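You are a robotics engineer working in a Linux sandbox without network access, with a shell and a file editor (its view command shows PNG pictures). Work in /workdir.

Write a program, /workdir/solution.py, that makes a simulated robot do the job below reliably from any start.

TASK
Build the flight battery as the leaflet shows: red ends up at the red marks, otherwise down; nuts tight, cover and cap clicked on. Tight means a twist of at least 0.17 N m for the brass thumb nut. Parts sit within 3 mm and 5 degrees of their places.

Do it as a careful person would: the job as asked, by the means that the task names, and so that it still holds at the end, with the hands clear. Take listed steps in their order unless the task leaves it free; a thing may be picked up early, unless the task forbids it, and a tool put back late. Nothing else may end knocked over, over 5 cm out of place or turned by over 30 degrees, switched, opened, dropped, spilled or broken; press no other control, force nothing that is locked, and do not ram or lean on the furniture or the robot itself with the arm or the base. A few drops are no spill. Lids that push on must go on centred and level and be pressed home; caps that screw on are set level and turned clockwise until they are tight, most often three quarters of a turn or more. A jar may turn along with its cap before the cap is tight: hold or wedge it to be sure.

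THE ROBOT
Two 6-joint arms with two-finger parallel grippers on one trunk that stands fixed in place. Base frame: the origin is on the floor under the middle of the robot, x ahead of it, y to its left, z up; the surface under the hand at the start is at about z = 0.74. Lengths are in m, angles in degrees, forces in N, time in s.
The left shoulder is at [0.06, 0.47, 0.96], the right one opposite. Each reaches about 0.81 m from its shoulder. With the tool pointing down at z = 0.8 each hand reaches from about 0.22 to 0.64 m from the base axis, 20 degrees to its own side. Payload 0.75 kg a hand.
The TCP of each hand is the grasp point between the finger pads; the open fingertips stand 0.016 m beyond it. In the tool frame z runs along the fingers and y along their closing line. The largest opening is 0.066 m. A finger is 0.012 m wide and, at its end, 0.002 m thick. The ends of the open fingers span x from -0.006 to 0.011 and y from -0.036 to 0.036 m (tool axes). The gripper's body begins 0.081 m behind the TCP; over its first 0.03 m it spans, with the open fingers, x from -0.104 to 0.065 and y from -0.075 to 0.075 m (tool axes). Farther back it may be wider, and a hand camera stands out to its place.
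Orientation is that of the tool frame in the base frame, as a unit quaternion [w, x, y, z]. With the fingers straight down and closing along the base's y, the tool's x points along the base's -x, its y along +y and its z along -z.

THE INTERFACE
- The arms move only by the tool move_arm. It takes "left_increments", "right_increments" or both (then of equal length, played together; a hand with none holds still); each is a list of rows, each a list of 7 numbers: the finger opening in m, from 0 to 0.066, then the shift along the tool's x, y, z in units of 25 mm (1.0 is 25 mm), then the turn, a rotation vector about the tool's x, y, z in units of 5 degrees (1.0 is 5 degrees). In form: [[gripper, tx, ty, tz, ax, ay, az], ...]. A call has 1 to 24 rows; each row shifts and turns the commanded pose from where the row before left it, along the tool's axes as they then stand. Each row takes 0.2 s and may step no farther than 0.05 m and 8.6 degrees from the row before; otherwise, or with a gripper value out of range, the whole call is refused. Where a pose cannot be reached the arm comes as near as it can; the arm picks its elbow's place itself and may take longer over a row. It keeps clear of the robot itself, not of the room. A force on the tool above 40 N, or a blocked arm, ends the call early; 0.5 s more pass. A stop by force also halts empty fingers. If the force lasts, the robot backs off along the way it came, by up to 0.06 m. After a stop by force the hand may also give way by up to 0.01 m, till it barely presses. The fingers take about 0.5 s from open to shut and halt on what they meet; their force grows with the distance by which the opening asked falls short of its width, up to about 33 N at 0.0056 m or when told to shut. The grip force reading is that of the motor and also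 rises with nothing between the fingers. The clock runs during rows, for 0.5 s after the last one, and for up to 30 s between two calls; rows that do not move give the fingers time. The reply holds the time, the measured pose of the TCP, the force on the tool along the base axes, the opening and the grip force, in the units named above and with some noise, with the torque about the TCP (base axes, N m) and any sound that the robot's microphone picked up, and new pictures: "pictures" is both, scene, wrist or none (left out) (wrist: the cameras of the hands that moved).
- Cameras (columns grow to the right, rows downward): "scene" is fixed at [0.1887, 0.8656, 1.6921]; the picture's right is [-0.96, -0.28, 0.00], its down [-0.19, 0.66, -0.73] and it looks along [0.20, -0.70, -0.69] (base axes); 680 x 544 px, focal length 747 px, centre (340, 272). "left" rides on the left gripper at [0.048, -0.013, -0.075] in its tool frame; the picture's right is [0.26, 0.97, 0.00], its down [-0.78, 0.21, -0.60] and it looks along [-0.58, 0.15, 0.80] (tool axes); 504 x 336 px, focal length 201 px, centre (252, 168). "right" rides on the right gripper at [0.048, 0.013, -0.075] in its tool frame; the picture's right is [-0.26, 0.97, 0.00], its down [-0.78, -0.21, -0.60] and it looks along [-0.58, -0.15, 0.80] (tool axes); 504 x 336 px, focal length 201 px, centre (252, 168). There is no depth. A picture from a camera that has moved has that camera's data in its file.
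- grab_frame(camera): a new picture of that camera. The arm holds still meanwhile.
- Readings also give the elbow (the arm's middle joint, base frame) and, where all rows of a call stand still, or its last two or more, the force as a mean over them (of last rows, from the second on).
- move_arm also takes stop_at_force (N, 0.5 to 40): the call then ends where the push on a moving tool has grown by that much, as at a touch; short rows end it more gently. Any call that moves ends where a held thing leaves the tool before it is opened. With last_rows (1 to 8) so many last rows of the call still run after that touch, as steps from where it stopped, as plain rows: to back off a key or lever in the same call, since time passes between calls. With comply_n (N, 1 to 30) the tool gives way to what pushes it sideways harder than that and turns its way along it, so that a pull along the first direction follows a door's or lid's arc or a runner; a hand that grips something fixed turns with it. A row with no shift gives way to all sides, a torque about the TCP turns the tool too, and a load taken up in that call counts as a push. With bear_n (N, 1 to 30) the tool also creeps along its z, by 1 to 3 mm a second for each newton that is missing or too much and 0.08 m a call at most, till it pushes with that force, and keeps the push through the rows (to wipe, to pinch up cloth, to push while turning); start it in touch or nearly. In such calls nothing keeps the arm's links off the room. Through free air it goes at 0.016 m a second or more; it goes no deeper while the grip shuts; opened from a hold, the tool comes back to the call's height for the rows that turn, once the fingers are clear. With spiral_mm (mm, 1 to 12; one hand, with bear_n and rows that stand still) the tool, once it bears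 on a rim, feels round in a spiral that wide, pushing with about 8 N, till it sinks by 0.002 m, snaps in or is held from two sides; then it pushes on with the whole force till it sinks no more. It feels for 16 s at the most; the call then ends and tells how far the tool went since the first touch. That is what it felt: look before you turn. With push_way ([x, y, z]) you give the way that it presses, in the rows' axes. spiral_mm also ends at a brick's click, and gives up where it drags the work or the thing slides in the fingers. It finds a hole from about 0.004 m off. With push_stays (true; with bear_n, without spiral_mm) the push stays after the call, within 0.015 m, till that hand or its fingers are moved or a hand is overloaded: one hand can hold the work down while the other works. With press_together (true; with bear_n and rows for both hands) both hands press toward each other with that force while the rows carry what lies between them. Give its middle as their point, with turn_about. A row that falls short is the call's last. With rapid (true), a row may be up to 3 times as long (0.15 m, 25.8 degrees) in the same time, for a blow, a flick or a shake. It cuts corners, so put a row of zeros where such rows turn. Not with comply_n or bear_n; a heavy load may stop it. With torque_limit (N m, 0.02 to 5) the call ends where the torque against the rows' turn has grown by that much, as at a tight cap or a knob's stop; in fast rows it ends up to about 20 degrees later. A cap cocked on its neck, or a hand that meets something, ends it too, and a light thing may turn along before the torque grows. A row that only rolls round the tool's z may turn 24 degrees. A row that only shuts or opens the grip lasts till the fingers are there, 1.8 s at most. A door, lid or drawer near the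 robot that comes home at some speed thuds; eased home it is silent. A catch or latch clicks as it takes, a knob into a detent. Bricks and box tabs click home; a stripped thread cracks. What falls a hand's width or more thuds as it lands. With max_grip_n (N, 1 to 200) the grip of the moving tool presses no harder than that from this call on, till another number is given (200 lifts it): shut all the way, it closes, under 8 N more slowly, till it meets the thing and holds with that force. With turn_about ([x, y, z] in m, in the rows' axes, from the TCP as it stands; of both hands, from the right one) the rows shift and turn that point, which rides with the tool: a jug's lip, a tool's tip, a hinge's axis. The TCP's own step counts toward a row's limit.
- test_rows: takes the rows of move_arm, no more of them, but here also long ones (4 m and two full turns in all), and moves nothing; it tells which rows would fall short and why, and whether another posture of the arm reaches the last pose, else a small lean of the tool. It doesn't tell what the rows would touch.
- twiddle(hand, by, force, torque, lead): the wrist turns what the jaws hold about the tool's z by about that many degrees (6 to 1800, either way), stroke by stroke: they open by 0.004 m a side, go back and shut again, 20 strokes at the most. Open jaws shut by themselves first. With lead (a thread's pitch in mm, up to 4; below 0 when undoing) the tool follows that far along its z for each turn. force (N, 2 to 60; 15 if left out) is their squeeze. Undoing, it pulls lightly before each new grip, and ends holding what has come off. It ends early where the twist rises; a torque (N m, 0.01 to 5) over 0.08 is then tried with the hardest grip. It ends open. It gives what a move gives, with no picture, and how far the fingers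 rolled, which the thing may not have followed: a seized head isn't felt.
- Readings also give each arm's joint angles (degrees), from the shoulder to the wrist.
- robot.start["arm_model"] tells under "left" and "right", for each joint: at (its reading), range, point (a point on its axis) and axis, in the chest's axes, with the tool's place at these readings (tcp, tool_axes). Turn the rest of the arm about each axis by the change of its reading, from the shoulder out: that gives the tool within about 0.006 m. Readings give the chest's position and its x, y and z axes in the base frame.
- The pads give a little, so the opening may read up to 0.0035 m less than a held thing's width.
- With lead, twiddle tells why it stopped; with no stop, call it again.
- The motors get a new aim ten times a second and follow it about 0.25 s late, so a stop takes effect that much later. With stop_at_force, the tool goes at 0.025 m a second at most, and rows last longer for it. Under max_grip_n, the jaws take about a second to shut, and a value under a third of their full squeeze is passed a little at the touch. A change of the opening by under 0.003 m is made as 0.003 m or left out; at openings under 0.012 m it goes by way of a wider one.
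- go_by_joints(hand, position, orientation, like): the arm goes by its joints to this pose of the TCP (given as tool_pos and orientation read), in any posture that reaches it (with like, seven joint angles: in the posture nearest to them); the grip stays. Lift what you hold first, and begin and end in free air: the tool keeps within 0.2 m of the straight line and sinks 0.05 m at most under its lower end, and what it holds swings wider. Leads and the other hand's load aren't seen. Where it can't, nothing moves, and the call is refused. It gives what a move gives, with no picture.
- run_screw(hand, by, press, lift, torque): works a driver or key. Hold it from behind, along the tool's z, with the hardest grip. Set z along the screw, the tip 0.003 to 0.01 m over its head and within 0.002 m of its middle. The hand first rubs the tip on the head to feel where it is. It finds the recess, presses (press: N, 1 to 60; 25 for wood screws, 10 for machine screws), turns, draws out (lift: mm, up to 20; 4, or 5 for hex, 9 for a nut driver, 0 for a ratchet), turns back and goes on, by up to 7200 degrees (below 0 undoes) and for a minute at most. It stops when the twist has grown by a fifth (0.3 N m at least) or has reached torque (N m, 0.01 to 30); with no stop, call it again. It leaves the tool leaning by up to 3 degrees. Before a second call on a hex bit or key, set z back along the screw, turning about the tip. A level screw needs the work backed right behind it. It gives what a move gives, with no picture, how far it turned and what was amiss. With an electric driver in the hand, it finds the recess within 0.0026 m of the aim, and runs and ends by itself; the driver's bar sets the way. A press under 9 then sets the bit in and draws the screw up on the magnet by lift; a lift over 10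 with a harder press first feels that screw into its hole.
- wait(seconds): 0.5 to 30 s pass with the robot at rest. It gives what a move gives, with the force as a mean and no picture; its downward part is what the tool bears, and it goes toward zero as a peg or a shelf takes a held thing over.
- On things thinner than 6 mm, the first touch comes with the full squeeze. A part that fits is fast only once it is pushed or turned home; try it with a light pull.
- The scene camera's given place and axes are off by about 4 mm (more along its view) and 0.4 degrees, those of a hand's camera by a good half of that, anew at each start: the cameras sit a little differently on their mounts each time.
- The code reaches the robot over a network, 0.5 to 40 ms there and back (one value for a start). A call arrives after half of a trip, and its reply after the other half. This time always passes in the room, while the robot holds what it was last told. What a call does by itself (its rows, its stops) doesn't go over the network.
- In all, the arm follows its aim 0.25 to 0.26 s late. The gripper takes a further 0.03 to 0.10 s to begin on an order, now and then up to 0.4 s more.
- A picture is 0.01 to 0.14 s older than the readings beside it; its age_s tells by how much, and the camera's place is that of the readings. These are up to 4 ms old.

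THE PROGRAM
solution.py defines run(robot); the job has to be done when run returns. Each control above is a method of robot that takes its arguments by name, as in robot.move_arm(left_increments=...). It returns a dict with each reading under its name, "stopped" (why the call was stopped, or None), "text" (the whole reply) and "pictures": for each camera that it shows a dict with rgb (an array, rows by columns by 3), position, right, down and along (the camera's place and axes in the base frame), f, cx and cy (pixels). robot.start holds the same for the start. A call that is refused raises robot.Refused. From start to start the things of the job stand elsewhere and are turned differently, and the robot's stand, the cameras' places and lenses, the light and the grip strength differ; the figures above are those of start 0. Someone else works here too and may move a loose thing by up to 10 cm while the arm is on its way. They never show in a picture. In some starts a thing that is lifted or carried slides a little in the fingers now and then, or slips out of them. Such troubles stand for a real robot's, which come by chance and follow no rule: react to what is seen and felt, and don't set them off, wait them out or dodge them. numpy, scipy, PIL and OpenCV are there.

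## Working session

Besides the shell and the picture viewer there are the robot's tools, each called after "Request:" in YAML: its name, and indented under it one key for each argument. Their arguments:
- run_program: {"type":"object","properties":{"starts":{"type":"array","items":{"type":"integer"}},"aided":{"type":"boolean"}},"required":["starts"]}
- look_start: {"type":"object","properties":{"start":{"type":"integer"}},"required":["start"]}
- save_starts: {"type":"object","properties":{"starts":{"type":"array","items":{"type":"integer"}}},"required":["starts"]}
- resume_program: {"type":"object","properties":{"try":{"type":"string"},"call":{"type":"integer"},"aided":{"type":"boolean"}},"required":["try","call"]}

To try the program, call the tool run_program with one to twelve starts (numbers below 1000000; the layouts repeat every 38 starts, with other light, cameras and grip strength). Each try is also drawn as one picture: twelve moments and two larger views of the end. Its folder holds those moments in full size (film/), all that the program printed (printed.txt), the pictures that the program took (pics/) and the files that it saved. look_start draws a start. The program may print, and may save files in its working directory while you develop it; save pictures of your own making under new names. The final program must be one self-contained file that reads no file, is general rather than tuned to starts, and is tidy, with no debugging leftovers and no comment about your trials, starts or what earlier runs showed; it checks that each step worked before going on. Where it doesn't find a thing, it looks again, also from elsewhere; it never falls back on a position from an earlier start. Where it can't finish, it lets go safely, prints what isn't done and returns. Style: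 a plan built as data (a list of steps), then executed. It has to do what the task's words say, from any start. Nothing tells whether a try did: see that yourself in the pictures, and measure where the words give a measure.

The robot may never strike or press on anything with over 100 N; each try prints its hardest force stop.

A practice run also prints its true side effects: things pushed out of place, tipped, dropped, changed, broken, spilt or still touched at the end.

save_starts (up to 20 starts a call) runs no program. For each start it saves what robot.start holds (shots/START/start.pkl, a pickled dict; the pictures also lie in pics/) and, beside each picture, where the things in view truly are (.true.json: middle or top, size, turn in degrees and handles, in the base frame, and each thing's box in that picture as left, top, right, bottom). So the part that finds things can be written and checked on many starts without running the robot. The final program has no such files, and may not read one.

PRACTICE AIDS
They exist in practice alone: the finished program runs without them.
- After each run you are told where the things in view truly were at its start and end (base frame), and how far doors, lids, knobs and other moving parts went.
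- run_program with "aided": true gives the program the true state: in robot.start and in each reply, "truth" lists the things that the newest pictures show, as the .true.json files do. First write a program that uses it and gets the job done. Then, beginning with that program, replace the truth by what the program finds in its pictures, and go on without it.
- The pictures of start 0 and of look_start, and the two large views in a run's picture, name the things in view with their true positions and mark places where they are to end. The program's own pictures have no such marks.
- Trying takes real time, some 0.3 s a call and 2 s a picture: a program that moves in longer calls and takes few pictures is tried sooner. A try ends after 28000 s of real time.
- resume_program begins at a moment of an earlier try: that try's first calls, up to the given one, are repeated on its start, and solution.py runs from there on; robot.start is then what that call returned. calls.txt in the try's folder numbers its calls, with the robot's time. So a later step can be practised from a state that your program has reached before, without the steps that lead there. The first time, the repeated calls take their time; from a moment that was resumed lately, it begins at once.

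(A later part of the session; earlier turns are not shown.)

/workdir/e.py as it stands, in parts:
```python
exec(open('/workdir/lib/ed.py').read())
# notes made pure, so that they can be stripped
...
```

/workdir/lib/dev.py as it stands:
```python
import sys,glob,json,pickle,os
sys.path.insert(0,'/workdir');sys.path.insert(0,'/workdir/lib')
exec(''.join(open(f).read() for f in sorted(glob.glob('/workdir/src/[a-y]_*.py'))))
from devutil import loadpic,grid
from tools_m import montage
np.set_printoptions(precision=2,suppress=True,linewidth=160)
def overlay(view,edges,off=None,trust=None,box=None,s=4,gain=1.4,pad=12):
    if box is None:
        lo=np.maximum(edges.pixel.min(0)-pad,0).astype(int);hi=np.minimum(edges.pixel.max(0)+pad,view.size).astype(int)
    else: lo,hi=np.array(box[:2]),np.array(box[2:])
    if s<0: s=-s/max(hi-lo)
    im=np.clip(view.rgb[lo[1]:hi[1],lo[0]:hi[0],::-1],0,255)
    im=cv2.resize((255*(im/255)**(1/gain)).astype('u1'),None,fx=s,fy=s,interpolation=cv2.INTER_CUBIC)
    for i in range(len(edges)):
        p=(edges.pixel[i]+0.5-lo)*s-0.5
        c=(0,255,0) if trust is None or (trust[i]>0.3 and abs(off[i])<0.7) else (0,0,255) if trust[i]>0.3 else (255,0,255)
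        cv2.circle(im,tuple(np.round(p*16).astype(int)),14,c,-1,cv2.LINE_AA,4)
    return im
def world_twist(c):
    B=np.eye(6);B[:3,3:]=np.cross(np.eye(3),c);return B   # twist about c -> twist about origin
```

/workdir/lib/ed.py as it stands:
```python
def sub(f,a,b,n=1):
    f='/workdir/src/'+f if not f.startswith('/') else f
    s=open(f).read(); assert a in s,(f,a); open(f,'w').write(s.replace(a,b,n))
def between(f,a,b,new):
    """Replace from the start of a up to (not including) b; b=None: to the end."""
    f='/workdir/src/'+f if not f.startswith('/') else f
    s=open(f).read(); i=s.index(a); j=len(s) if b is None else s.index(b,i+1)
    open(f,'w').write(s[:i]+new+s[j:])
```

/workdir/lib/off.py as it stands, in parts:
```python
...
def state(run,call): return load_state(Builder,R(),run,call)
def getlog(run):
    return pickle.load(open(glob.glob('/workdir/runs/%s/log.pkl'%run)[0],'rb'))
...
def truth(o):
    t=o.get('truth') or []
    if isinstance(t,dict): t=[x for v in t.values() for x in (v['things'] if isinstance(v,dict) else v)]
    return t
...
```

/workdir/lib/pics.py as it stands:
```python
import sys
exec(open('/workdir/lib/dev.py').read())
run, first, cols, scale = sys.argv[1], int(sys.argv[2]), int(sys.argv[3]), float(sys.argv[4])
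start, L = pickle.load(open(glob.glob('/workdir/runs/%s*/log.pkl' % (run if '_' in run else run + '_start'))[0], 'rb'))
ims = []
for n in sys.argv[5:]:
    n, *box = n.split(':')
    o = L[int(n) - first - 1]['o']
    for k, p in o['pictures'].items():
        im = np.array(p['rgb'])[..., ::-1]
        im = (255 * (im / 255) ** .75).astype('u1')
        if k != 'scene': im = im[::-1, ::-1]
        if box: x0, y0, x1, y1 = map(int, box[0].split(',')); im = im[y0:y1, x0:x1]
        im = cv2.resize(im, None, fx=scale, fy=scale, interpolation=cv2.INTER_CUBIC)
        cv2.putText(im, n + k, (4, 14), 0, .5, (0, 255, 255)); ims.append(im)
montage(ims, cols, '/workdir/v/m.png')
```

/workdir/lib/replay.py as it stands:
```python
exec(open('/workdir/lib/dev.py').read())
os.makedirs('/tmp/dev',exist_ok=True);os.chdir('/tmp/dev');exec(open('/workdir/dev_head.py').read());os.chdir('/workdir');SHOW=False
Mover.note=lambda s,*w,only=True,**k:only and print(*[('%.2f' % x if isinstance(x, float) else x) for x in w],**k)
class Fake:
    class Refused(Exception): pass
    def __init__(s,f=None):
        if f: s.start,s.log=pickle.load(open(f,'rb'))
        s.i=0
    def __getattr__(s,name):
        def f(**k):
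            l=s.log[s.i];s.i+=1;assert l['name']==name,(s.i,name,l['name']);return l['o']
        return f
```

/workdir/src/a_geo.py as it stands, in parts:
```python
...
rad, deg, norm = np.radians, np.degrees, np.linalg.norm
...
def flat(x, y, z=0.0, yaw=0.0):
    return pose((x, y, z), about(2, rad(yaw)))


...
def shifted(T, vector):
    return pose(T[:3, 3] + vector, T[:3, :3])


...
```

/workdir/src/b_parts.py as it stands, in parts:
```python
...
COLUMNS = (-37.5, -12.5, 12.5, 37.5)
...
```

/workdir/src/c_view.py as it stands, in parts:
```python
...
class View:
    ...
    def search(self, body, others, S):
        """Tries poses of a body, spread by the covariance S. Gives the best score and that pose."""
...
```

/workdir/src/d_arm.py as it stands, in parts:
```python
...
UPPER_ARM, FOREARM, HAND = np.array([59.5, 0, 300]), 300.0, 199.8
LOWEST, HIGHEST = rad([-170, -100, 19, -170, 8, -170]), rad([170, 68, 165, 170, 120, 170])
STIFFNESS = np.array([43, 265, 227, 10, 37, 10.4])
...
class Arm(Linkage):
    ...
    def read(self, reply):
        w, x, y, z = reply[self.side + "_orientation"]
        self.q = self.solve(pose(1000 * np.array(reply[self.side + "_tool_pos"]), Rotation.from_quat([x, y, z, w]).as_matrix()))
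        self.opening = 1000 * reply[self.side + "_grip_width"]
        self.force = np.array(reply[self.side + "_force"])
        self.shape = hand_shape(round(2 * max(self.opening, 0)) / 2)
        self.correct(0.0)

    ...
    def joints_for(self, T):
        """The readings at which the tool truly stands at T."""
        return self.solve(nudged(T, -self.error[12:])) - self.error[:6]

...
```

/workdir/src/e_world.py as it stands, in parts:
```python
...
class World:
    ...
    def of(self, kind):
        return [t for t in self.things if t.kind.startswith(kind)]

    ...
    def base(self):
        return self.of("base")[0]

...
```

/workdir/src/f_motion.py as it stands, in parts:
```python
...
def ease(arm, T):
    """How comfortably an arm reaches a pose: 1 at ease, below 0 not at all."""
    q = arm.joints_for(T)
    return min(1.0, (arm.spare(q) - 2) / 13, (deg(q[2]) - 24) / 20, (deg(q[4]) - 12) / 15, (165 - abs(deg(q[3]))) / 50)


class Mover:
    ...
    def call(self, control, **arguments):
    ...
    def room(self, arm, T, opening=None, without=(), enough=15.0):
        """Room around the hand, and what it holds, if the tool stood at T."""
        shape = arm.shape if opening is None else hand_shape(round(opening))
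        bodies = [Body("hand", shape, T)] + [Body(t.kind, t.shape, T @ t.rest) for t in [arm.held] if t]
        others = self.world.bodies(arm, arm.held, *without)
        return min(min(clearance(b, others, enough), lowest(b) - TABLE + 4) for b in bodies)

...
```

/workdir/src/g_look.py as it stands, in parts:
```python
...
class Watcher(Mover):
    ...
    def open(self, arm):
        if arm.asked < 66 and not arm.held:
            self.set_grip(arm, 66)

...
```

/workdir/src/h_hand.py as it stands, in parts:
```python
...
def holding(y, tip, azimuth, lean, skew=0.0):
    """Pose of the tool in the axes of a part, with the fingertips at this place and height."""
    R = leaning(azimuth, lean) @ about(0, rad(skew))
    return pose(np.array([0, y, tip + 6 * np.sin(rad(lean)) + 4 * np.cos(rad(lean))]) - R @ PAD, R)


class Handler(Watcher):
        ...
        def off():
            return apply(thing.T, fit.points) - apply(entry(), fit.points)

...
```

```bash
cd /workdir && cat > tr.py <<'E'
"""tr.py RUN name side from to: the true pose of the part nearest to a hand, call by call."""
exec(open('/workdir/lib/off.py').read())
run,name,side,a,b=sys.argv[1:6]
start,L=getlog(run)
for n in range(int(a),int(b)+1):
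    o=L[n-1]['o']
    if L[n-1]['name']=='grab_frame': continue
    p=1000*np.array(o[side+'_tool_pos'])
    ts=sorted([t for t in truth(o) if name in t['name']],key=lambda t:norm(1000*np.array(t['centre'])-p))[:1]
    print(n,[k[0] for k in L[n-1]['args'] if 'incr' in k],p,'w',o[side+'_grip_width'],o[side+'_finger_force'],'F',o[side+'_force'],[(np.round(1000*np.array(t['centre'])),t.get('tilt'),t.get('yaw')) for t in ts], o.get('heard') or '',(o['stopped'] or '')[:60])
E
python3 tr.py 044_start55 copper right 330 357; echo; python3 tr.py 044_start22 copper right 407 422; echo; python3 tr.py 044_start22 brass right 517 523; python3 lib/pics.py 044_start55 0 3 2 342:130,80,380,290 343:130,80,380,290 350:130,80,380,290 351:130,80,380,290 329:130,80,380,290
```

```text
330 ['r'] [ 428.4 -290.1  769.3] w 0.0235 30.4 F [-1.6, 0.4, 5.1] [(array([ 423., -291.,  747.]), 0, -86.0)]  
331 ['r'] [ 429.4 -290.   794.3] w 0.0235 29.9 F [5.9, 1.5, -7.3] [(array([ 425., -291.,  772.]), 0, -86.0)]  
332 [] [ 429.4 -290.   794.3] w 0.0235 30.0 F [4.6, 1.1, -6.6] [(array([ 425., -291.,  772.]), 0, -86.0)]  
333 ['l'] [ 429.1 -290.2  794.5] w 0.0235 29.6 F [4.9, 1.3, -7.2] [(array([ 425., -291.,  772.]), 0, -86.0)]  
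334 ['l'] [ 428.7 -290.2  794.4] w 0.0235 30.1 F [1.9, 1.5, -6.2] [(array([ 424., -291.,  772.]), 0, -86.0)]  
335 ['r'] [ 529.2 -170.7  910. ] w 0.0235 30.0 F [-10.0, -4.4, 1.3] [(array([ 530., -168.,  892.]), 3, -85.0)]  
336 ['r'] [573.4   3.3 874. ] w 0.0235 29.7 F [-1.7, -1.2, 3.2] [(array([574.,   9., 859.]), 1, -90.0)]  
337 ['l'] [573.3   3.3 873.7] w 0.0235 30.3 F [-2.1, -1.5, 3.1] [(array([574.,   9., 859.]), 1, -90.0)]  
338 ['l'] [572.8   3.4 872.1] w 0.0235 30.2 F [0.4, 0.2, 2.5] [(array([574.,   9., 857.]), 1, -90.0)]  
341 ['r'] [575.1   4.4 861.2] w 0.0233 29.8 F [0.7, 1.5, 3.3] [(array([576.,  10., 846.]), 1, -97.0)]  
344 ['r'] [574.    2.6 858.4] w 0.0233 29.2 F [-3.8, -2.0, 2.6] [(array([575.,   8., 843.]), 2, -96.0)]  
345 ['r'] [573.4   2.3 850.5] w 0.0233 30.2 F [0.2, 0.4, 7.6] [(array([575.,   8., 836.]), 2, -97.0)]  
346 ['r'] [573.5   2.6 850.2] w 0.0233 29.6 F [-1.4, -1.8, 7.0] [(array([575.,   8., 835.]), 1, -97.0)]  
347 ['r'] [573.7   3.  850. ] w 0.0231 30.2 F [4.0, 3.4, 6.2] [(array([575.,   9., 835.]), 1, -100.0)]  
348 ['r'] [571.8   4.  848.4] w 0.021 30.0 F [1.7, 2.0, 5.4] [(array([573.,   9., 836.]), 2, -117.0)]  
349 ['r'] [571.5   2.6 854.8] w 0.021 29.8 F [17.2, 12.4, -4.5] [(array([573.,   8., 842.]), 3, -117.0)]  
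352 ['r'] [581.5 -82.3 852.3] w 0.021 30.1 F [6.2, 4.6, -0.2] [(array([587., -83., 839.]), 13, -133.0)]  
353 ['r'] [580.5 -80.2 850.7] w 0.021 29.9 F [8.4, 7.9, -4.6] [(array([585., -82., 837.]), 14, -136.0)]  
354 ['r'] [579.5 -78.5 852. ] w 0.021 29.4 F [8.6, 9.0, -5.6] [(array([583., -81., 838.]), 19, -136.0)]  
355 ['r'] [578.  -77.5 852. ] w 0.021 30.0 F [9.9, 10.1, -7.3] [(array([582., -80., 838.]), 18, -136.0)]  
356 ['r'] [590.  -74.  853.7] w 0.021 30.9 F [-3.8, -4.5, 0.9] [(array([589., -76., 836.]), 16, -134.0)]  stopped in row 4 (right hand): the force on the tool changed
357 ['r'] [583.8 -77.4 899.6] w 0.021 30.3 F [2.1, 1.7, -4.9] [(array([588., -78., 889.]), 16, -134.0)]  

407 ['r'] [ 409.8 -305.7  764.6] w 0.0236 32.2 F [-5.2, -3.0, 3.1] [(array([ 410., -299.,  747.]), 0, -73.0)]  
408 ['r'] [ 409.5 -304.4  788.4] w 0.0236 32.0 F [3.9, 0.9, -6.1] [(array([ 409., -299.,  770.]), 0, -73.0)]  
409 ['r'] [ 519.8 -192.1  919.8] w 0.0236 31.9 F [-10.8, -6.7, -0.2] [(array([ 519., -192.,  898.]), 2, -79.0)]  
410 ['r'] [571.2 -41.6 881.3] w 0.0208 31.9 F [-0.3, 0.1, 3.8] [(array([572., -43., 857.]), 1, -120.0)]  
411 ['l'] [570.8 -41.4 880.4] w 0.0208 32.4 F [-1.9, -1.0, 1.8] [(array([572., -43., 856.]), 1, -120.0)]  
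414 ['r'] [572.6 -39.1 863.2] w 0.0208 32.4 F [-16.4, -13.4, -0.2] [(array([573., -43., 839.]), 4, -119.0)]  
417 ['r'] [565.2 -43.2 907.7] w 0.0208 32.0 F [1.9, 0.2, -4.6] [(array([566., -47., 884.]), 4, -119.0)]  
418 ['r'] [469.  -55.3 790. ] w 0.0208 32.1 F [2.5, 0.5, 2.9] [(array([470., -58., 766.]), 4, -119.0)]  
419 ['r'] [467.6 -56.  783.1] w 0.0208 32.1 F [2.2, 1.6, 3.8] [(array([468., -59., 760.]), 4, -118.0)]  
420 ['r'] [466.5 -58.  773.4] w 0.0208 32.0 F [-2.1, -2.7, 4.3] [(array([467., -61., 750.]), 4, -119.0)]  
421 ['r'] [468.6 -56.  770.6] w 0.0208 31.9 F [-8.5, -8.4, 4.8] [(array([469., -59., 747.]), 4, -118.0)]  
422 ['r'] [469.9 -54.7 770.4] w 0.0208 31.7 F [2.8, 3.3, 4.9] [(array([470., -58., 747.]), 3, -118.0)]  

517 ['r'] [ 575.4 -407.4  760.6] w 0.0404 0.2 F [-9.1, -4.9, 4.8] [(array([ 581., -416.,  747.]), 0, -69.0)]  
519 ['r'] [ 575.6 -407.3  760.6] w 0.0238 31.8 F [-6.6, -2.0, 3.5] [(array([ 582., -416.,  747.]), 0, -68.0)]  
520 ['r'] [ 577.4 -405.9  786.8] w 0.0 22.2 F [-0.7, -0.9, -0.9] [(array([ 578., -417.,  747.]), 0, -66.0)]  stopped in row 6 (right hand): the held thing left the tool;
521 ['r'] [ 577.5 -405.9  786.8] w 0.066 0.0 F [-0.3, -0.6, -0.6] [(array([ 578., -417.,  747.]), 0, -66.0)]  
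522 [] [ 577.5 -405.9  786.8] w 0.066 0.2 F [-1.0, -0.6, -0.6] [(array([ 578., -417.,  747.]), 0, -66.0)]  
523 ['l'] [ 577.5 -405.9  786.9] w 0.066 0.1 F [-0.3, -0.6, -0.3] [(array([ 578., -417.,  747.]), 0, -66.0)]  
```

View /workdir/v/m.png

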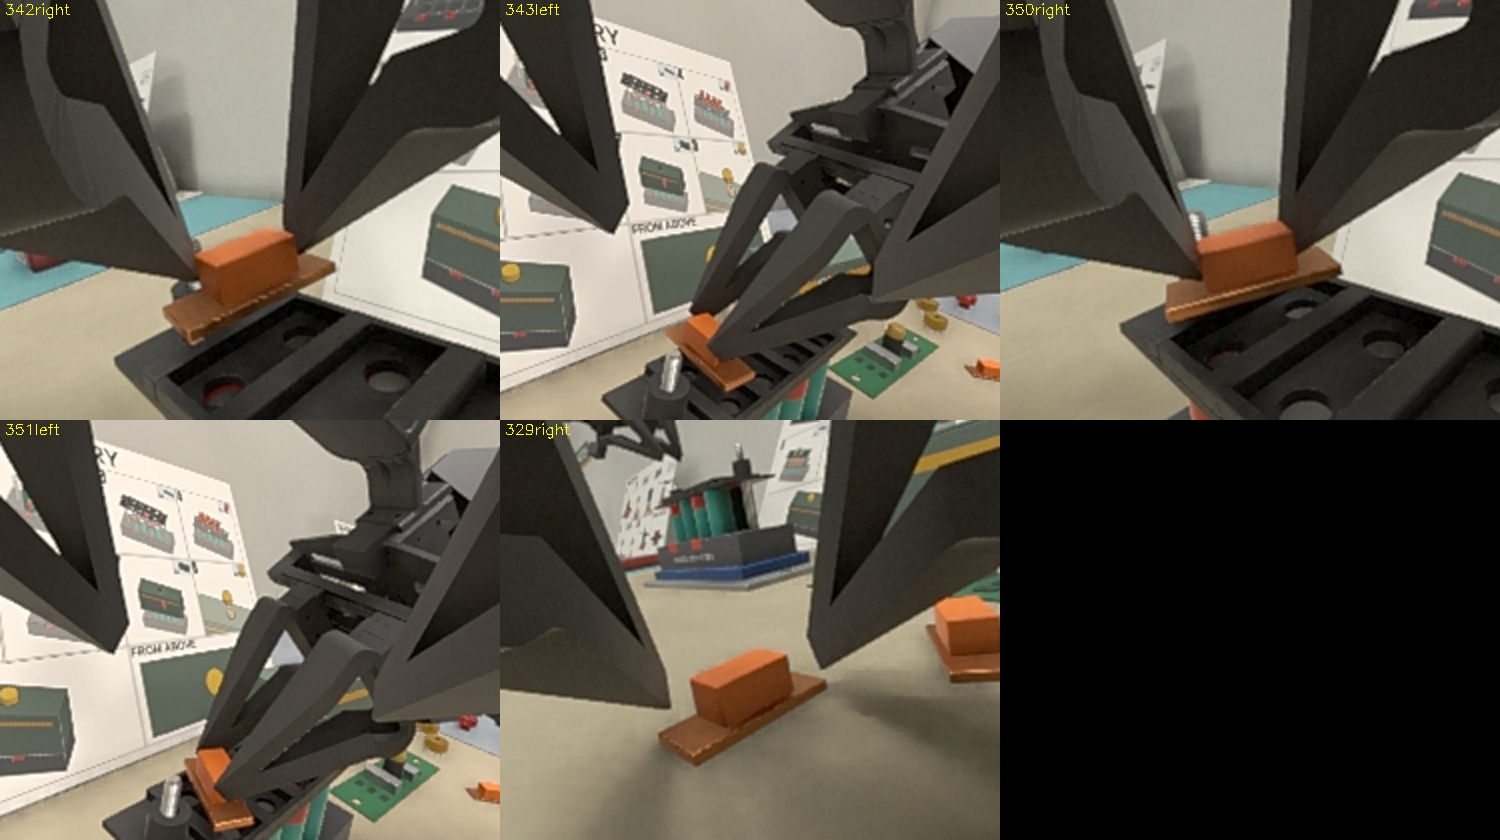

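```bash
cd /workdir && python3 - <<'E'
exec(open('/workdir/lib/ed.py').read())
sub('d_arm.py','rad([170, 68, 165, 170, 120, 170])','rad([170, 70, 165, 170, 120, 170])')
E
cat > t.py <<'E'
exec(open('/workdir/lib/off.py').read())
import re
for run in ('044_start55','044_start24','044_start22'):
    n=int(re.search(r'(\d+) STATE link frame',open('runs/%s/notes.txt'%run).read())[1])
    B=state(run,n); W=B.world; fr=W.of('frame')[0]; links=W.of('link')
    print(run,deg(B.right.error[:6]),W.base.T[:3,3])
    for k,y in enumerate(COLUMNS[::-1]):
        t=links[k]; target=fr.T@flat(0,y,4.5)
        for arm,az,w in ((B.right,0,11.8),(B.right,90,21.8)):
            row=[]
            for lean in (35,40,45,50,55,59,63,67):
                T=target@holding(0,6,az,lean)
                row.append('%d: e%.2f r%.1f el%d'%(lean,min(ease(arm,T),ease(arm,shifted(T,14*Z))),B.room(arm,T,w+7,(t,B.left),6.),deg(arm.joints_for(T)[2])))
            print(' ',y,arm.side,az,' | '.join(row))
        t.rest=fr.T@flat(0,y,2.9)
E
python3 t.py
```

```text
044_start55 [ 0.32  0.05  0.13 -0.4  -2.24 -2.95] [580.09 -27.68 747.32]
  37.5 right 0 35: e-0.76 r2.4 el11 | 40: e-0.76 r2.6 el11 | 45: e-0.76 r2.9 el11 | 50: e0.00 r2.8 el29 | 55: e0.17 r2.4 el36 | 59: e0.22 r2.7 el40 | 63: e0.23 r2.9 el43 | 67: e0.20 r3.0 el45
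  37.5 right 90 35: e-0.76 r5.2 el11 | 40: e-0.76 r5.6 el11 | 45: e-0.76 r5.6 el11 | 50: e-0.76 r0.7 el11 | 55: e-0.56 r-3.8 el17 | 59: e-0.33 r-7.0 el25 | 63: e-0.27 r-5.9 el29 | 67: e-0.27 r-5.6 el32
  12.5 right 0 35: e-0.76 r2.4 el11 | 40: e0.25 r2.6 el31 | 45: e0.50 r2.9 el39 | 50: e0.62 r2.5 el45 | 55: e0.68 r1.8 el50 | 59: e0.69 r1.8 el52 | 63: e0.67 r1.8 el54 | 67: e0.62 r1.6 el56
  12.5 right 90 35: e-0.76 r5.2 el11 | 40: e-0.76 r5.6 el11 | 45: e-0.76 r5.6 el16 | 50: e-0.01 r5.5 el29 | 55: e0.11 r5.4 el35 | 59: e0.14 r5.0 el38 | 63: e0.13 r4.6 el40 | 67: e0.08 r4.7 el42
  -12.5 right 0 35: e0.61 r2.4 el38 | 40: e0.83 r2.6 el45 | 45: e0.96 r2.9 el51 | 50: e1.00 r2.5 el56 | 55: e1.00 r1.8 el59 | 59: e1.00 r1.8 el62 | 63: e1.00 r1.8 el64 | 67: e0.95 r1.6 el65
  -12.5 right 90 35: e-0.76 r5.2 el11 | 40: e0.04 r5.6 el26 | 45: e0.30 r5.6 el34 | 50: e0.40 r5.5 el40 | 55: e0.44 r5.4 el43 | 59: e0.43 r5.0 el46 | 63: e0.40 r4.6 el47 | 67: e0.34 r4.7 el48
  -37.5 right 0 35: e1.00 r2.4 el50 | 40: e1.00 r2.6 el55 | 45: e1.00 r2.9 el60 | 50: e1.00 r2.5 el64 | 55: e1.00 r1.8 el68 | 59: e1.00 r1.8 el70 | 63: e1.00 r1.8 el71 | 67: e1.00 r1.6 el73
  -37.5 right 90 35: e0.30 r5.2 el31 | 40: e0.54 r5.6 el38 | 45: e0.64 r5.6 el43 | 50: e0.69 r5.5 el47 | 55: e0.69 r5.4 el50 | 59: e0.66 r5.0 el51 | 63: e0.60 r4.6 el53 | 67: e0.53 r4.7 el54
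044_start24 [-2.27 -0.56  0.8   4.72  0.71 -2.23] [575.73 -33.45 747.37]
  37.5 right 0 35: e-0.81 r2.4 el10 | 40: e-0.81 r2.6 el10 | 45: e-0.28 r2.9 el20 | 50: e0.07 r2.8 el31 | 55: e0.21 r2.4 el37 | 59: e0.25 r2.7 el41 | 63: e0.25 r2.9 el44 | 67: e0.22 r3.0 el45
  37.5 right 90 35: e-0.81 r5.2 el10 | 40: e-0.81 r5.6 el10 | 45: e-0.81 r5.6 el10 | 50: e-0.25 r1.2 el23 | 55: e-0.05 r-3.2 el31 | 59: e0.02 r-6.3 el35 | 63: e0.03 r-5.3 el38 | 67: e0.00 r-4.9 el40
  12.5 right 0 35: e-0.37 r2.4 el20 | 40: e0.35 r2.6 el33 | 45: e0.55 r2.9 el41 | 50: e0.66 r2.5 el46 | 55: e0.71 r1.8 el51 | 59: e0.71 r1.8 el53 | 63: e0.68 r1.8 el55 | 67: e0.63 r1.6 el57
  12.5 right 90 35: e-0.81 r5.2 el10 | 40: e-0.48 r5.6 el18 | 45: e0.14 r5.6 el30 | 50: e0.29 r5.5 el37 | 55: e0.36 r5.4 el41 | 59: e0.36 r5.0 el44 | 63: e0.34 r4.6 el46 | 67: e0.29 r4.7 el48
  -12.5 right 0 35: e0.69 r2.4 el40 | 40: e0.88 r2.6 el47 | 45: e1.00 r2.9 el53 | 50: e1.00 r2.5 el57 | 55: e1.00 r1.8 el60 | 59: e1.00 r1.8 el62 | 63: e1.00 r1.8 el64 | 67: e0.96 r1.6 el66
  -12.5 right 90 35: e0.03 r5.2 el26 | 40: e0.41 r5.6 el35 | 45: e0.55 r5.6 el41 | 50: e0.62 r5.5 el46 | 55: e0.64 r5.4 el49 | 59: e0.62 r5.0 el51 | 63: e0.58 r4.6 el53 | 67: e0.52 r4.7 el54
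  -37.5 right 0 35: e1.00 r2.4 el51 | 40: e1.00 r2.6 el57 | 45: e1.00 r2.9 el62 | 50: e1.00 r2.5 el65 | 55: e1.00 r1.8 el68 | 59: e1.00 r1.8 el70 | 63: e1.00 r1.8 el72 | 67: e1.00 r1.6 el73
  -37.5 right 90 35: e0.62 r5.2 el39 | 40: e0.76 r5.6 el44 | 45: e0.84 r5.6 el49 | 50: e0.87 r5.5 el52 | 55: e0.86 r5.4 el55 | 59: e0.83 r5.0 el56 | 63: e0.77 r4.6 el58 | 67: e0.70 r4.7 el59
044_start22 [ 0.29  0.07  0.01 -0.93  1.96  4.28] [567.49 -30.4  747.52]
  37.5 right 0 35: e-0.75 r2.4 el11 | 40: e-0.75 r2.6 el11 | 45: e0.05 r2.9 el28 | 50: e0.27 r2.8 el36 | 55: e0.37 r2.4 el41 | 59: e0.40 r2.7 el45 | 63: e0.39 r2.9 el47 | 67: e0.35 r3.0 el49
  37.5 right 90 35: e-0.75 r5.2 el11 | 40: e-0.75 r5.6 el11 | 45: e-0.75 r5.6 el12 | 50: e-0.01 r0.8 el29 | 55: e0.13 r-3.8 el35 | 59: e0.18 r-7.0 el39 | 63: e0.17 r-6.2 el41 | 67: e0.14 r-5.6 el43
  12.5 right 0 35: e0.12 r2.4 el28 | 40: e0.54 r2.6 el38 | 45: e0.71 r2.9 el45 | 50: e0.80 r2.5 el50 | 55: e0.83 r1.8 el54 | 59: e0.83 r1.8 el56 | 63: e0.80 r1.8 el58 | 67: e0.74 r1.6 el59
  12.5 right 90 35: e-0.75 r5.2 el11 | 40: e0.04 r5.6 el26 | 45: e0.33 r5.6 el35 | 50: e0.45 r5.5 el41 | 55: e0.50 r5.4 el45 | 59: e0.49 r5.0 el47 | 63: e0.47 r4.6 el49 | 67: e0.41 r4.7 el50
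  -12.5 right 0 35: e0.85 r2.4 el44 | 40: e1.00 r2.6 el51 | 45: e1.00 r2.9 el56 | 50: e1.00 r2.5 el60 | 55: e1.00 r1.8 el63 | 59: e1.00 r1.8 el65 | 63: e1.00 r1.8 el67 | 67: e1.00 r1.6 el68
  -12.5 right 90 35: e0.32 r5.2 el31 | 40: e0.58 r5.6 el39 | 45: e0.70 r5.6 el44 | 50: e0.75 r5.5 el48 | 55: e0.76 r5.4 el52 | 59: e0.74 r5.0 el54 | 63: e0.69 r4.6 el55 | 67: e0.63 r4.7 el56
  -37.5 right 0 35: e1.00 r2.4 el54 | 40: e1.00 r2.6 el60 | 45: e1.00 r2.9 el64 | 50: e1.00 r2.5 el68 | 55: e1.00 r1.8 el71 | 59: e1.00 r1.8 el73 | 63: e1.00 r1.8 el74 | 67: e1.00 r1.6 el75
  -37.5 right 90 35: e0.78 r5.2 el42 | 40: e0.90 r5.6 el47 | 45: e0.97 r5.6 el51 | 50: e0.99 r5.5 el55 | 55: e0.97 r5.4 el57 | 59: e0.93 r5.0 el59 | 63: e0.88 r4.6 el60 | 67: e0.80 r4.7 el61
```

```bash
cd /workdir && grep -m1 -B24 -A3 "TROUBLE left thumb" runs/044_start27/notes.txt | cut -c1-160; grep -A12 "TROUBLE left thumb" runs/044_start27/notes.txt | tail -13 | cut -c1-160;  grep -m1 -B44 "TROUBLE copper link 1" runs/044_start23/notes.txt | grep -E "watch|depths|hold"| cut -c1-200 
```

```text
464 settle 0 -3.41 464 [-0.22  0.13  0.    0.13  0.34  0.17]
465 feel [-1.12 -0.21 -5.55] [-0.43  0.1   0.05]
466 feel [-1.17 -0.53 -9.65] [-0.28  0.02  0.05]
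468 watch right base 0.91; 468 watch left base 0.93; 468 board 1.00 [True, True] 0.61 0.91 [-0.1  -0.14  0.1 ] [ 0.46 -0.42 -0.01]
468 depths 1 [-0.56 -0.67 -9.41 -1.01 -0.66 -9.14]
469 lower [ 0.24  0.53 -1.  ] [-0.03 -0.31  0.27]
469 STATE lowered
473 seated board [True, True] 0.72 0.77 [0.34 0.72 0.94 0.4  0.72 0.88] [ 0.03 -0.5   0.03]
473 STATE balance board
473 choose nut 0.97
473 hold 0.97 [ 0.    0.   12.17] 50.00
478 seen 0.77 [ 552.62 -408.59  740.06]
480 settle 0 -10.15 480 [ 3.92 -1.4   0.   -0.06 -1.02 -0.32]
481 settle 1 -8.12 481 [-0.72  0.05  0.    0.6   0.01  0.38]
482 dipped [ 2.33  0.6  -2.07]
484 settle 0 -10.44 484 [ 2.95  0.1   0.   -0.05 -1.12  0.02]
485 settle 1 -10.88 485 [ 1.9  -0.16  0.   -0.1  -0.41 -0.25]
486 settle 2 -11.85 486 [-0.31  0.25  0.   -0.18  0.1   0.14]
487 dipped [ 1.41 -0.46 -1.73]
489 settle 0 -8.70 489 [ 4.82 -1.64  0.   -0.26 -1.54 -0.27]
490 settle 1 -8.90 490 [ 1.99 -0.94  0.    0.25 -0.33 -0.09]
491 settle 2 -9.01 491 [ 1.63 -0.85  0.    0.25 -0.35 -0.09]
492 settle 3 -8.81 492 [-0.97  0.29  0.    0.68  0.45  0.13]
493 dipped [ 2.55  0.02 -2.61]
494 TROUBLE left thumb nut the fingers do not get round the nut
494 choose nut 0.96
494 hold 0.96 [ 0.    0.   12.17] 50.00
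497 seen 0.75 [ 552.32 -408.96  740.12]
544 TROUBLE left thumb nut the fingers do not get round the nut
544 choose nut 0.96
544 hold 0.96 [ 0.    0.   12.17] 50.00
548 seen 0.74 [ 552.28 -409.51  740.27]
550 settle 0 -10.24 550 [ 4.37 -1.04  0.   -0.07 -1.03  0.03]
551 settle 1 -8.98 551 [-1.57  0.26  0.    0.44  0.54  0.39]
552 settle 2 -9.08 552 [-0.26 -0.03  0.    0.32  0.03  0.5 ]
553 dipped [ 1.77  0.05 -2.46]
555 settle 0 -10.07 555 [ 3.23 -0.69  0.   -0.32 -1.21 -0.07]
556 settle 1 -11.92 556 [ 1.03 -0.23  0.   -0.05 -0.21 -0.2 ]
557 dipped [-3.8  -0.17 -9.34]
558 settle 0 -0.01 558 [-0.3  -0.65 -0.01 -0.19 -0.23 -0.31]
559 at grip 0.85 [0.14 0.72 0.16 0.   0.   0.01]
382 depths 0 [1.29 0.21 0.01]
385 watch right frame 0.72; 385 watch left frame 0.67; 385 link 1.00 [True, False] 0.75 0.51 [ 0.81  0.24 -0.25] [0.3  0.31 2.14]
391 depths 0 [ 0.35  0.7  -1.2 ]
394 watch right frame 0.73; 394 watch left frame 0.63; 394 link 1.00 [True, False] 0.60 0.40 [ 0.17 -0.21 -0.57] [ 0.71  2.83 -0.22]
401 depths 0 [ 0.06 -0.21 -0.92]
404 watch right frame 0.73; 404 watch left frame 0.60; 404 link 1.00 [False, True] 0.46 0.61 [-0.79 -0.29 -0.54] [1.48 0.36 0.14]
409 depths 0 [-0.1   0.76 -1.65]
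412 watch right frame 0.72; 412 watch left frame 0.64; 412 link 1.00 [True, False] 0.73 0.48 [ 0.69 -0.12 -0.77] [ 0.53  5.85 -0.04]
419 depths 0 [ 0.85 -0.21 -0.42]
```

```bash
cd /workdir && ls && wc -l src/*.py && cat src/a_geo.py src/d_arm.py
```

```text
__pycache__
bench.py
build.sh
cases
check.py
dev_head.py
drop1.py
e.py
ex.py
full.py
jobs.py
lib
pics
runs
shots
slid2.py
slides.py
solution.py
src
src_034
src_039
src_040
src_042
start0
stat_lower.py
t.py
t1.py
t10.py
t11.py
t12.py
t2.py
t3.py
t4.py
t5.py
t6.py
t7.py
t8.py
t9.py
tools_m.py
tr.py
v
worst.py
  227 src/a_geo.py
  103 src/b_parts.py
  254 src/c_view.py
  124 src/d_arm.py
  182 src/e_world.py
  221 src/f_motion.py
  218 src/g_look.py
  285 src/h_hand.py
  277 src/i_jobs.py
 1891 total
import collections
import contextlib
import copy
import functools
import itertools

import cv2
import numpy as np
from scipy.spatial import ConvexHull
from scipy.spatial.transform import Rotation

rad, deg, norm = np.radians, np.degrees, np.linalg.norm
X, Y, Z = np.eye(3)
TABLE = 740.0


# ---------------------------------------------------------------- poses (mm)

def turn(vector):
    return Rotation.from_rotvec(vector).as_matrix()


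def turn_of(matrix):
    return Rotation.from_matrix(matrix).as_rotvec()


def about(axis, angle):
    """Rotation about coordinate axis 0, 1 or 2 by an angle in radians."""
    c, s = np.cos(angle), np.sin(angle)
    i, j = (axis + 1) % 3, (axis + 2) % 3
    R = np.eye(3)
    R[i, i], R[i, j], R[j, i], R[j, j] = c, -s, s, c
    return R


def pose(position=(0, 0, 0), rotation=np.eye(3)):
    T = np.eye(4)
    T[:3, :3], T[:3, 3] = rotation, position
    return T


def flat(x, y, z=0.0, yaw=0.0):
    return pose((x, y, z), about(2, rad(yaw)))


def inverse(T):
    return pose(-T[:3, :3].T @ T[:3, 3], T[:3, :3].T)


def apply(T, points):
    return np.asarray(points) @ T[:3, :3].T + T[:3, 3]


def nudged(T, twist):
    """T shifted by twist[:3] and turned about its own origin by twist[3:]."""
    return pose(T[:3, 3] + twist[:3], turn(twist[3:]) @ T[:3, :3])


def twist_between(A, B):
    return np.r_[B[:3, 3] - A[:3, 3], turn_of(B[:3, :3] @ A[:3, :3].T)]


def twist_at(point, axes=np.eye(3)):
    """Matrix that turns a twist about a point, given in these axes, into one about the origin."""
    return np.block([[axes, np.cross(np.eye(3), point) @ axes], [np.zeros((3, 3)), axes]])


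def spread(shift, angle):
    """Standard deviations of a twist, from millimetres and degrees."""
    return np.r_[np.ones(3) * shift, rad(np.ones(3) * angle)]


def shifted(T, vector):
    return pose(T[:3, 3] + vector, T[:3, :3])


def yaw_of(T):
    return deg(np.arctan2(T[1, 0] - T[0, 1], T[0, 0] + T[1, 1]))


def tilt_of(T):
    return deg(np.arccos(np.clip(T[2, 2], -1, 1)))


def unit(v):
    return v / np.maximum(norm(v, axis=-1, keepdims=True), 1e-9)


def wrapped(angle, period=360.0):
    return (angle + period / 2) % period - period / 2


# -------------------------------------------------------------------- solids

def line_samples(a, b, step=1.0):
    n = max(1, int(norm(b - a) / step))
    t = (np.arange(n) + 0.5)[:, None] / n
    return np.c_[a + t * (b - a), np.tile(unit(b - a), (n, 1))]


def ring_samples(x, y, z, r, step=1.0):
    a = np.linspace(0, 2 * np.pi, max(12, int(2 * np.pi * r / step)), endpoint=False)
    c, s, o = np.cos(a), np.sin(a), np.zeros_like(a)
    return np.c_[x + r * c, y + r * s, o + z, -s, c, o]


def thinned(points, step=3.0):
    return points[np.unique(np.floor(points / step), axis=0, return_index=True)[1]]


def through_tubes(eye, rays, tubes):
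    """Where each ray enters and leaves each upright tube (x, y, r)."""
    off = eye[:2] - tubes[:, :2]
    a = np.maximum((rays[:, :2] ** 2).sum(1), 1e-12)[:, None]
    b = rays[:, :2] @ off.T
    disc = b * b - a * ((off ** 2).sum(1) - tubes[:, 2] ** 2)
    root = np.sqrt(np.maximum(disc, 0))
    return np.where(disc > 0, (-b - root) / a, np.inf), np.where(disc > 0, (-b + root) / a, -np.inf)


class Solid:
    """A convex block or an upright rod, with upright holes through it."""

    def __init__(self, colour, planes, edges, span, tube=None, holes=(), traced=True, corners=None):
        self.colour, self.planes, self.span, self.traced = colour, np.array(planes, float), span, traced
        self.tube = None if tube is None else np.array([tube], float)
        self.holes = np.array(holes, float).reshape(-1, 3)
        rims = [ring_samples(x, y, z, r) for x, y, r in self.holes for z in span]
        self.edges = np.vstack(edges + rims)
        self.corners = thinned(self.edges[:, :3] if corners is None else corners)

    def outline(self, eye):
        """Points and tangents of all edges, with a rod's two limbs as seen from the eye."""
        if self.tube is None:
            return self.edges
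        x, y, r = self.tube[0]
        far = np.hypot(eye[0] - x, eye[1] - y)
        if far <= r:
            return self.edges
        angles = np.arctan2(eye[1] - y, eye[0] - x) + np.array([1, -1]) * np.arccos(r / far)
        limbs = [line_samples(*(np.array([x + r * np.cos(a), y + r * np.sin(a), z]) for z in self.span))
                 for a in angles]
        return np.vstack([self.edges] + limbs)

    def hit(self, eye, rays):
        """Distance along each ray to the solid, and whether it ends on the wall of a hole."""
        slope = rays @ self.planes[:, :3].T
        t = -(self.planes[:, :3] @ eye + self.planes[:, 3]) / np.where(slope == 0, 1e-12, slope)
        near = np.where(slope < 0, t, -np.inf).max(1)
        far = np.where(slope >= 0, t, np.inf).min(1)
        if self.tube is not None:
            t0, t1 = through_tubes(eye, rays, self.tube)
            near, far = np.maximum(near, t0[:, 0]), np.minimum(far, t1[:, 0])
        wall = np.zeros(len(rays), bool)
        if len(self.holes):
            t0, t1 = through_tubes(eye, rays, self.holes)
            inside = (t0 <= near[:, None]) & (near[:, None] < t1)
            wall = inside.any(1)
            near = np.where(wall, np.where(inside, t1, -np.inf).max(1), near)
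        return np.where((near < far) & (near > 0), near, np.inf), wall

    def distance(self, points):
        """How far points lie outside the solid's faces (holes left out), negative inside."""
        d = points @ self.planes[:, :3].T + self.planes[:, 3]
        if self.tube is not None:
            d = np.c_[d, norm(points[:, :2] - self.tube[0, :2], axis=1) - self.tube[0, 2]]
        return d.max(1)


def block(colour, half_x, half_y, z0, z1, x=0.0, y=0.0, **more):
    lo, hi = np.array([x - half_x, y - half_y, z0]), np.array([x + half_x, y + half_y, z1])
    planes = np.vstack([np.c_[np.eye(3), -hi], np.c_[-np.eye(3), lo]])
    corners = [np.where(k, hi, lo) for k in itertools.product((0, 1), repeat=3)]
    edges = [line_samples(a, b) for a, b in itertools.combinations(corners, 2) if (a != b).sum() == 1]
    return Solid(colour, planes, edges, (z0, z1), **more)


def rod(colour, r, z0, z1, x=0.0, y=0.0, bore=0.0, **more):
    edges = [ring_samples(x, y, z, r) for z in (z0, z1)]
    return Solid(colour, [(0, 0, 1, -z1), (0, 0, -1, z0)], edges, (z0, z1), (x, y, r),
                 [(x, y, bore)] if bore else (), **more)


def hull(colour, corners, lines=()):
    corners = np.array(corners, float)
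    shell = ConvexHull(corners)
    pairs = lines or {tuple(sorted(p)) for s in shell.simplices for p in itertools.combinations(s, 2)}
    edges = [line_samples(corners[a], corners[b], 1.0 if lines else 6.0) for a, b in pairs]
    return Solid(colour, np.unique(shell.equations.round(6), axis=0), edges,
                 (corners[:, 2].min(), corners[:, 2].max()), traced=bool(lines),
                 corners=np.vstack([line_samples(a, b, 4.0)[:, :3] for a, b in itertools.combinations(corners, 2)]
                                   + [corners]))


class Shape:
    def __init__(self, *solids):
        self.solids = solids
        self.points = np.vstack([s.corners for s in solids])
        self.boxes = np.array([(s.corners.min(0), s.corners.max(0)) for s in solids])
        self.middle = (self.points.min(0) + self.points.max(0)) / 2
        self.radius = norm(self.points - self.middle, axis=1).max() + 1

    def distance(self, points, enough):
        points = points[((points > self.boxes[:, 0].min(0) - enough) & (points < self.boxes[:, 1].max(0) + enough)).all(1)]
        if not len(points):
            return enough
        near = ((self.boxes[:, 0] < points.max(0) + enough) & (self.boxes[:, 1] > points.min(0) - enough)).all(1)
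        return min([enough] + [self.solids[k].distance(points).min() for k in np.flatnonzero(near)])


class Body:
    def __init__(self, kind, shape, T):
        self.kind, self.shape, self.T = kind, shape, T


def clearance(body, others, enough=15.0):
    """Room between a body and the others, as far as it is less than enough."""
    middle = apply(body.T, body.shape.middle)
    for other in others:
        if norm(apply(other.T, other.shape.middle) - middle) < body.shape.radius + other.shape.radius + enough:
            for a, b in ((body, other), (other, body)):
                enough = b.shape.distance(apply(inverse(b.T) @ a.T, a.shape.points), max(enough, 0)) if enough > 0 else enough
    return enough


def lowest(body):
    return (body.shape.points @ body.T[2, :3]).min() + body.T[2, 3]


# ---------------------------------------------------------------------- arms

UPPER_ARM, FOREARM, HAND = np.array([59.5, 0, 300]), 300.0, 199.8
LOWEST, HIGHEST = rad([-170, -100, 19, -170, 8, -170]), rad([170, 70, 165, 170, 120, 170])
STIFFNESS = np.array([43, 265, 227, 10, 37, 10.4])
DOWN, PAD = np.diag([-1.0, 1, -1]), np.array([4.0, 0, 12])


def leaning(azimuth, lean, roll=0.0):
    """Tool axes: fingers down, leaning out toward the azimuth, rolled about their own axis (degrees)."""
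    return about(2, rad(azimuth)) @ about(1, -rad(lean)) @ DOWN @ about(2, rad(roll))


class Linkage:
    """The joints of one arm: waist, shoulder, elbow, forearm roll, wrist pitch, wrist roll."""

    def __init__(self, shoulder):
        self.shoulder = np.array(shoulder, float)

    def chain(self, q):
        """Tool pose, joint axes and a point on each axis."""
        waist = about(2, q[0])
        fore = waist @ about(1, q[1] + q[2])
        rolled = fore @ about(2, q[3])
        tool = rolled @ about(1, q[4]) @ about(2, q[5])
        elbow = self.shoulder + waist @ about(1, q[1]) @ UPPER_ARM
        wrist = elbow + FOREARM * fore[:, 2]
        axes = np.array([Z, waist[:, 1], waist[:, 1], fore[:, 2], rolled[:, 1], tool[:, 2]])
        return pose(wrist + HAND * tool[:, 2], tool), axes, np.array([self.shoulder] * 2 + [elbow] + [wrist] * 3)

    def solve(self, T):
        """Joint angles for a tool pose; beyond its reach the arm is stretched toward it."""
        x, y, z = T[:3, 3] - HAND * T[:3, 2] - self.shoulder
        upper, offset = norm(UPPER_ARM), np.arctan2(UPPER_ARM[0], UPPER_ARM[2])
        bend = np.arccos(np.clip((x * x + y * y + z * z - upper ** 2 - FOREARM ** 2) / (2 * upper * FOREARM), -1, 1))
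        waist = np.arctan2(y, x)
        lift = np.arctan2(np.hypot(x, y), z) - np.arctan2(FOREARM * np.sin(bend), upper + FOREARM * np.cos(bend))
        M = (about(2, waist) @ about(1, lift + bend)).T @ T[:3, :3]
        return np.array([waist, lift - offset, bend + offset, np.arctan2(M[1, 2], M[0, 2]),
                         np.arccos(np.clip(M[2, 2], -1, 1)), np.arctan2(M[2, 1], -M[2, 0])])

    @staticmethod
    def spare(q):
        """Degrees left to the nearest joint limit."""
        return deg(min((q - LOWEST).min(), (HIGHEST - q).min()))


class Arm(Linkage):
    """An arm: its readings, its command, and the estimate of where its tool and camera truly are.

    Its errors are six joint offsets, a twist of the camera on its mount, and a small twist of the tool.
    """
    kind = "hand"
    DOUBT = np.r_[rad([1, 1.5, 2, 2, 3, 3]), spread(2.5, 0.3), spread(0.5, 0.15)]

    def __init__(self, side, start):
        self.side, self.sign = side, 1 if side == "left" else -1
        super().__init__((60, 470 * self.sign, 960))
        self.error, self.held, self.gain = np.zeros(18), None, np.ones(3)
        self.read(start)
        self.mount = inverse(self.chain(self.q)[0]) @ View(start["pictures"][side]).T
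        self.aim, self.stale, self.asked = self.neutral(self.q)[0], np.inf, 66.0

    def read(self, reply):
        w, x, y, z = reply[self.side + "_orientation"]
        self.q = self.solve(pose(1000 * np.array(reply[self.side + "_tool_pos"]), Rotation.from_quat([x, y, z, w]).as_matrix()))
        self.opening = 1000 * reply[self.side + "_grip_width"]
        self.force = np.array(reply[self.side + "_force"])
        self.shape = hand_shape(round(2 * max(self.opening, 0)) / 2)
        self.correct(0.0)

    def neutral(self, q):
        """The command that holds the joints at q against their sag, and the play that friction leaves each."""
        T, axes, _ = self.chain(q)
        out, levers = norm((apply(T, (0, 0, -HAND)) - self.shoulder)[:2]), axes[3:5] @ np.cross(Z, T[:3, 2])
        load = 0.0 if self.held is None else WEIGHTS.get(family(self.held.kind), 0.0)
        sag = rad([0, 0.0027 * out + 0.2 * load, 0.55 + 0.2 * load, *(0.28 + 0.3 * load) * levers, 0])
        return q - sag, rad([0.28, 0.0016 * out, 0.3, 0.12, 0.15, 0.4])

    @property
    def strain(self):
        """How far the command lies under the one that would hold the tool still."""
        return (self.chain(self.neutral(self.q)[0])[0] - self.chain(self.aim)[0])[2, 3]

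    def correct(self, change):
        self.error = self.error + change
        self.T = self.tool_at(self.q)

    def tool_at(self, q):
        return nudged(self.chain(q + self.error[:6])[0], self.error[12:])

    def joints_for(self, T):
        """The readings at which the tool truly stands at T."""
        return self.solve(nudged(T, -self.error[12:])) - self.error[:6]

    def over(self, T, height):
        """The readings from which a move of the shoulder alone brings the tool down by this height to T."""
        return self.joints_for(T) - np.eye(6)[1] * height / norm((T[:3, 3] - self.shoulder)[:2])

    def jacobian(self, point):
        """The twist about a point that each joint makes."""
        _, axes, pivots = self.chain(self.q + self.error[:6])
        return np.c_[np.cross(axes, point - pivots), axes].T

    @property
    def lens(self):
        return nudged(self.mount, self.error[6:12])

    @property
    def camera(self):
        return self.T @ self.lens

    def motion(self, size):
        """How the tool's pose depends on the unknowns, as a twist about the origin."""
        M = np.zeros((6, size))
        M[:, self.rows] = np.c_[self.jacobian(np.zeros(3)), np.zeros((6, 6)), twist_at(self.T[:3, 3])]
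        return M

    def camera_motion(self, size):
        M = self.motion(size)
        M[:, self.rows][:, 6:12] = twist_at(self.camera[:3, 3], self.T[:3, :3])
        return M
```

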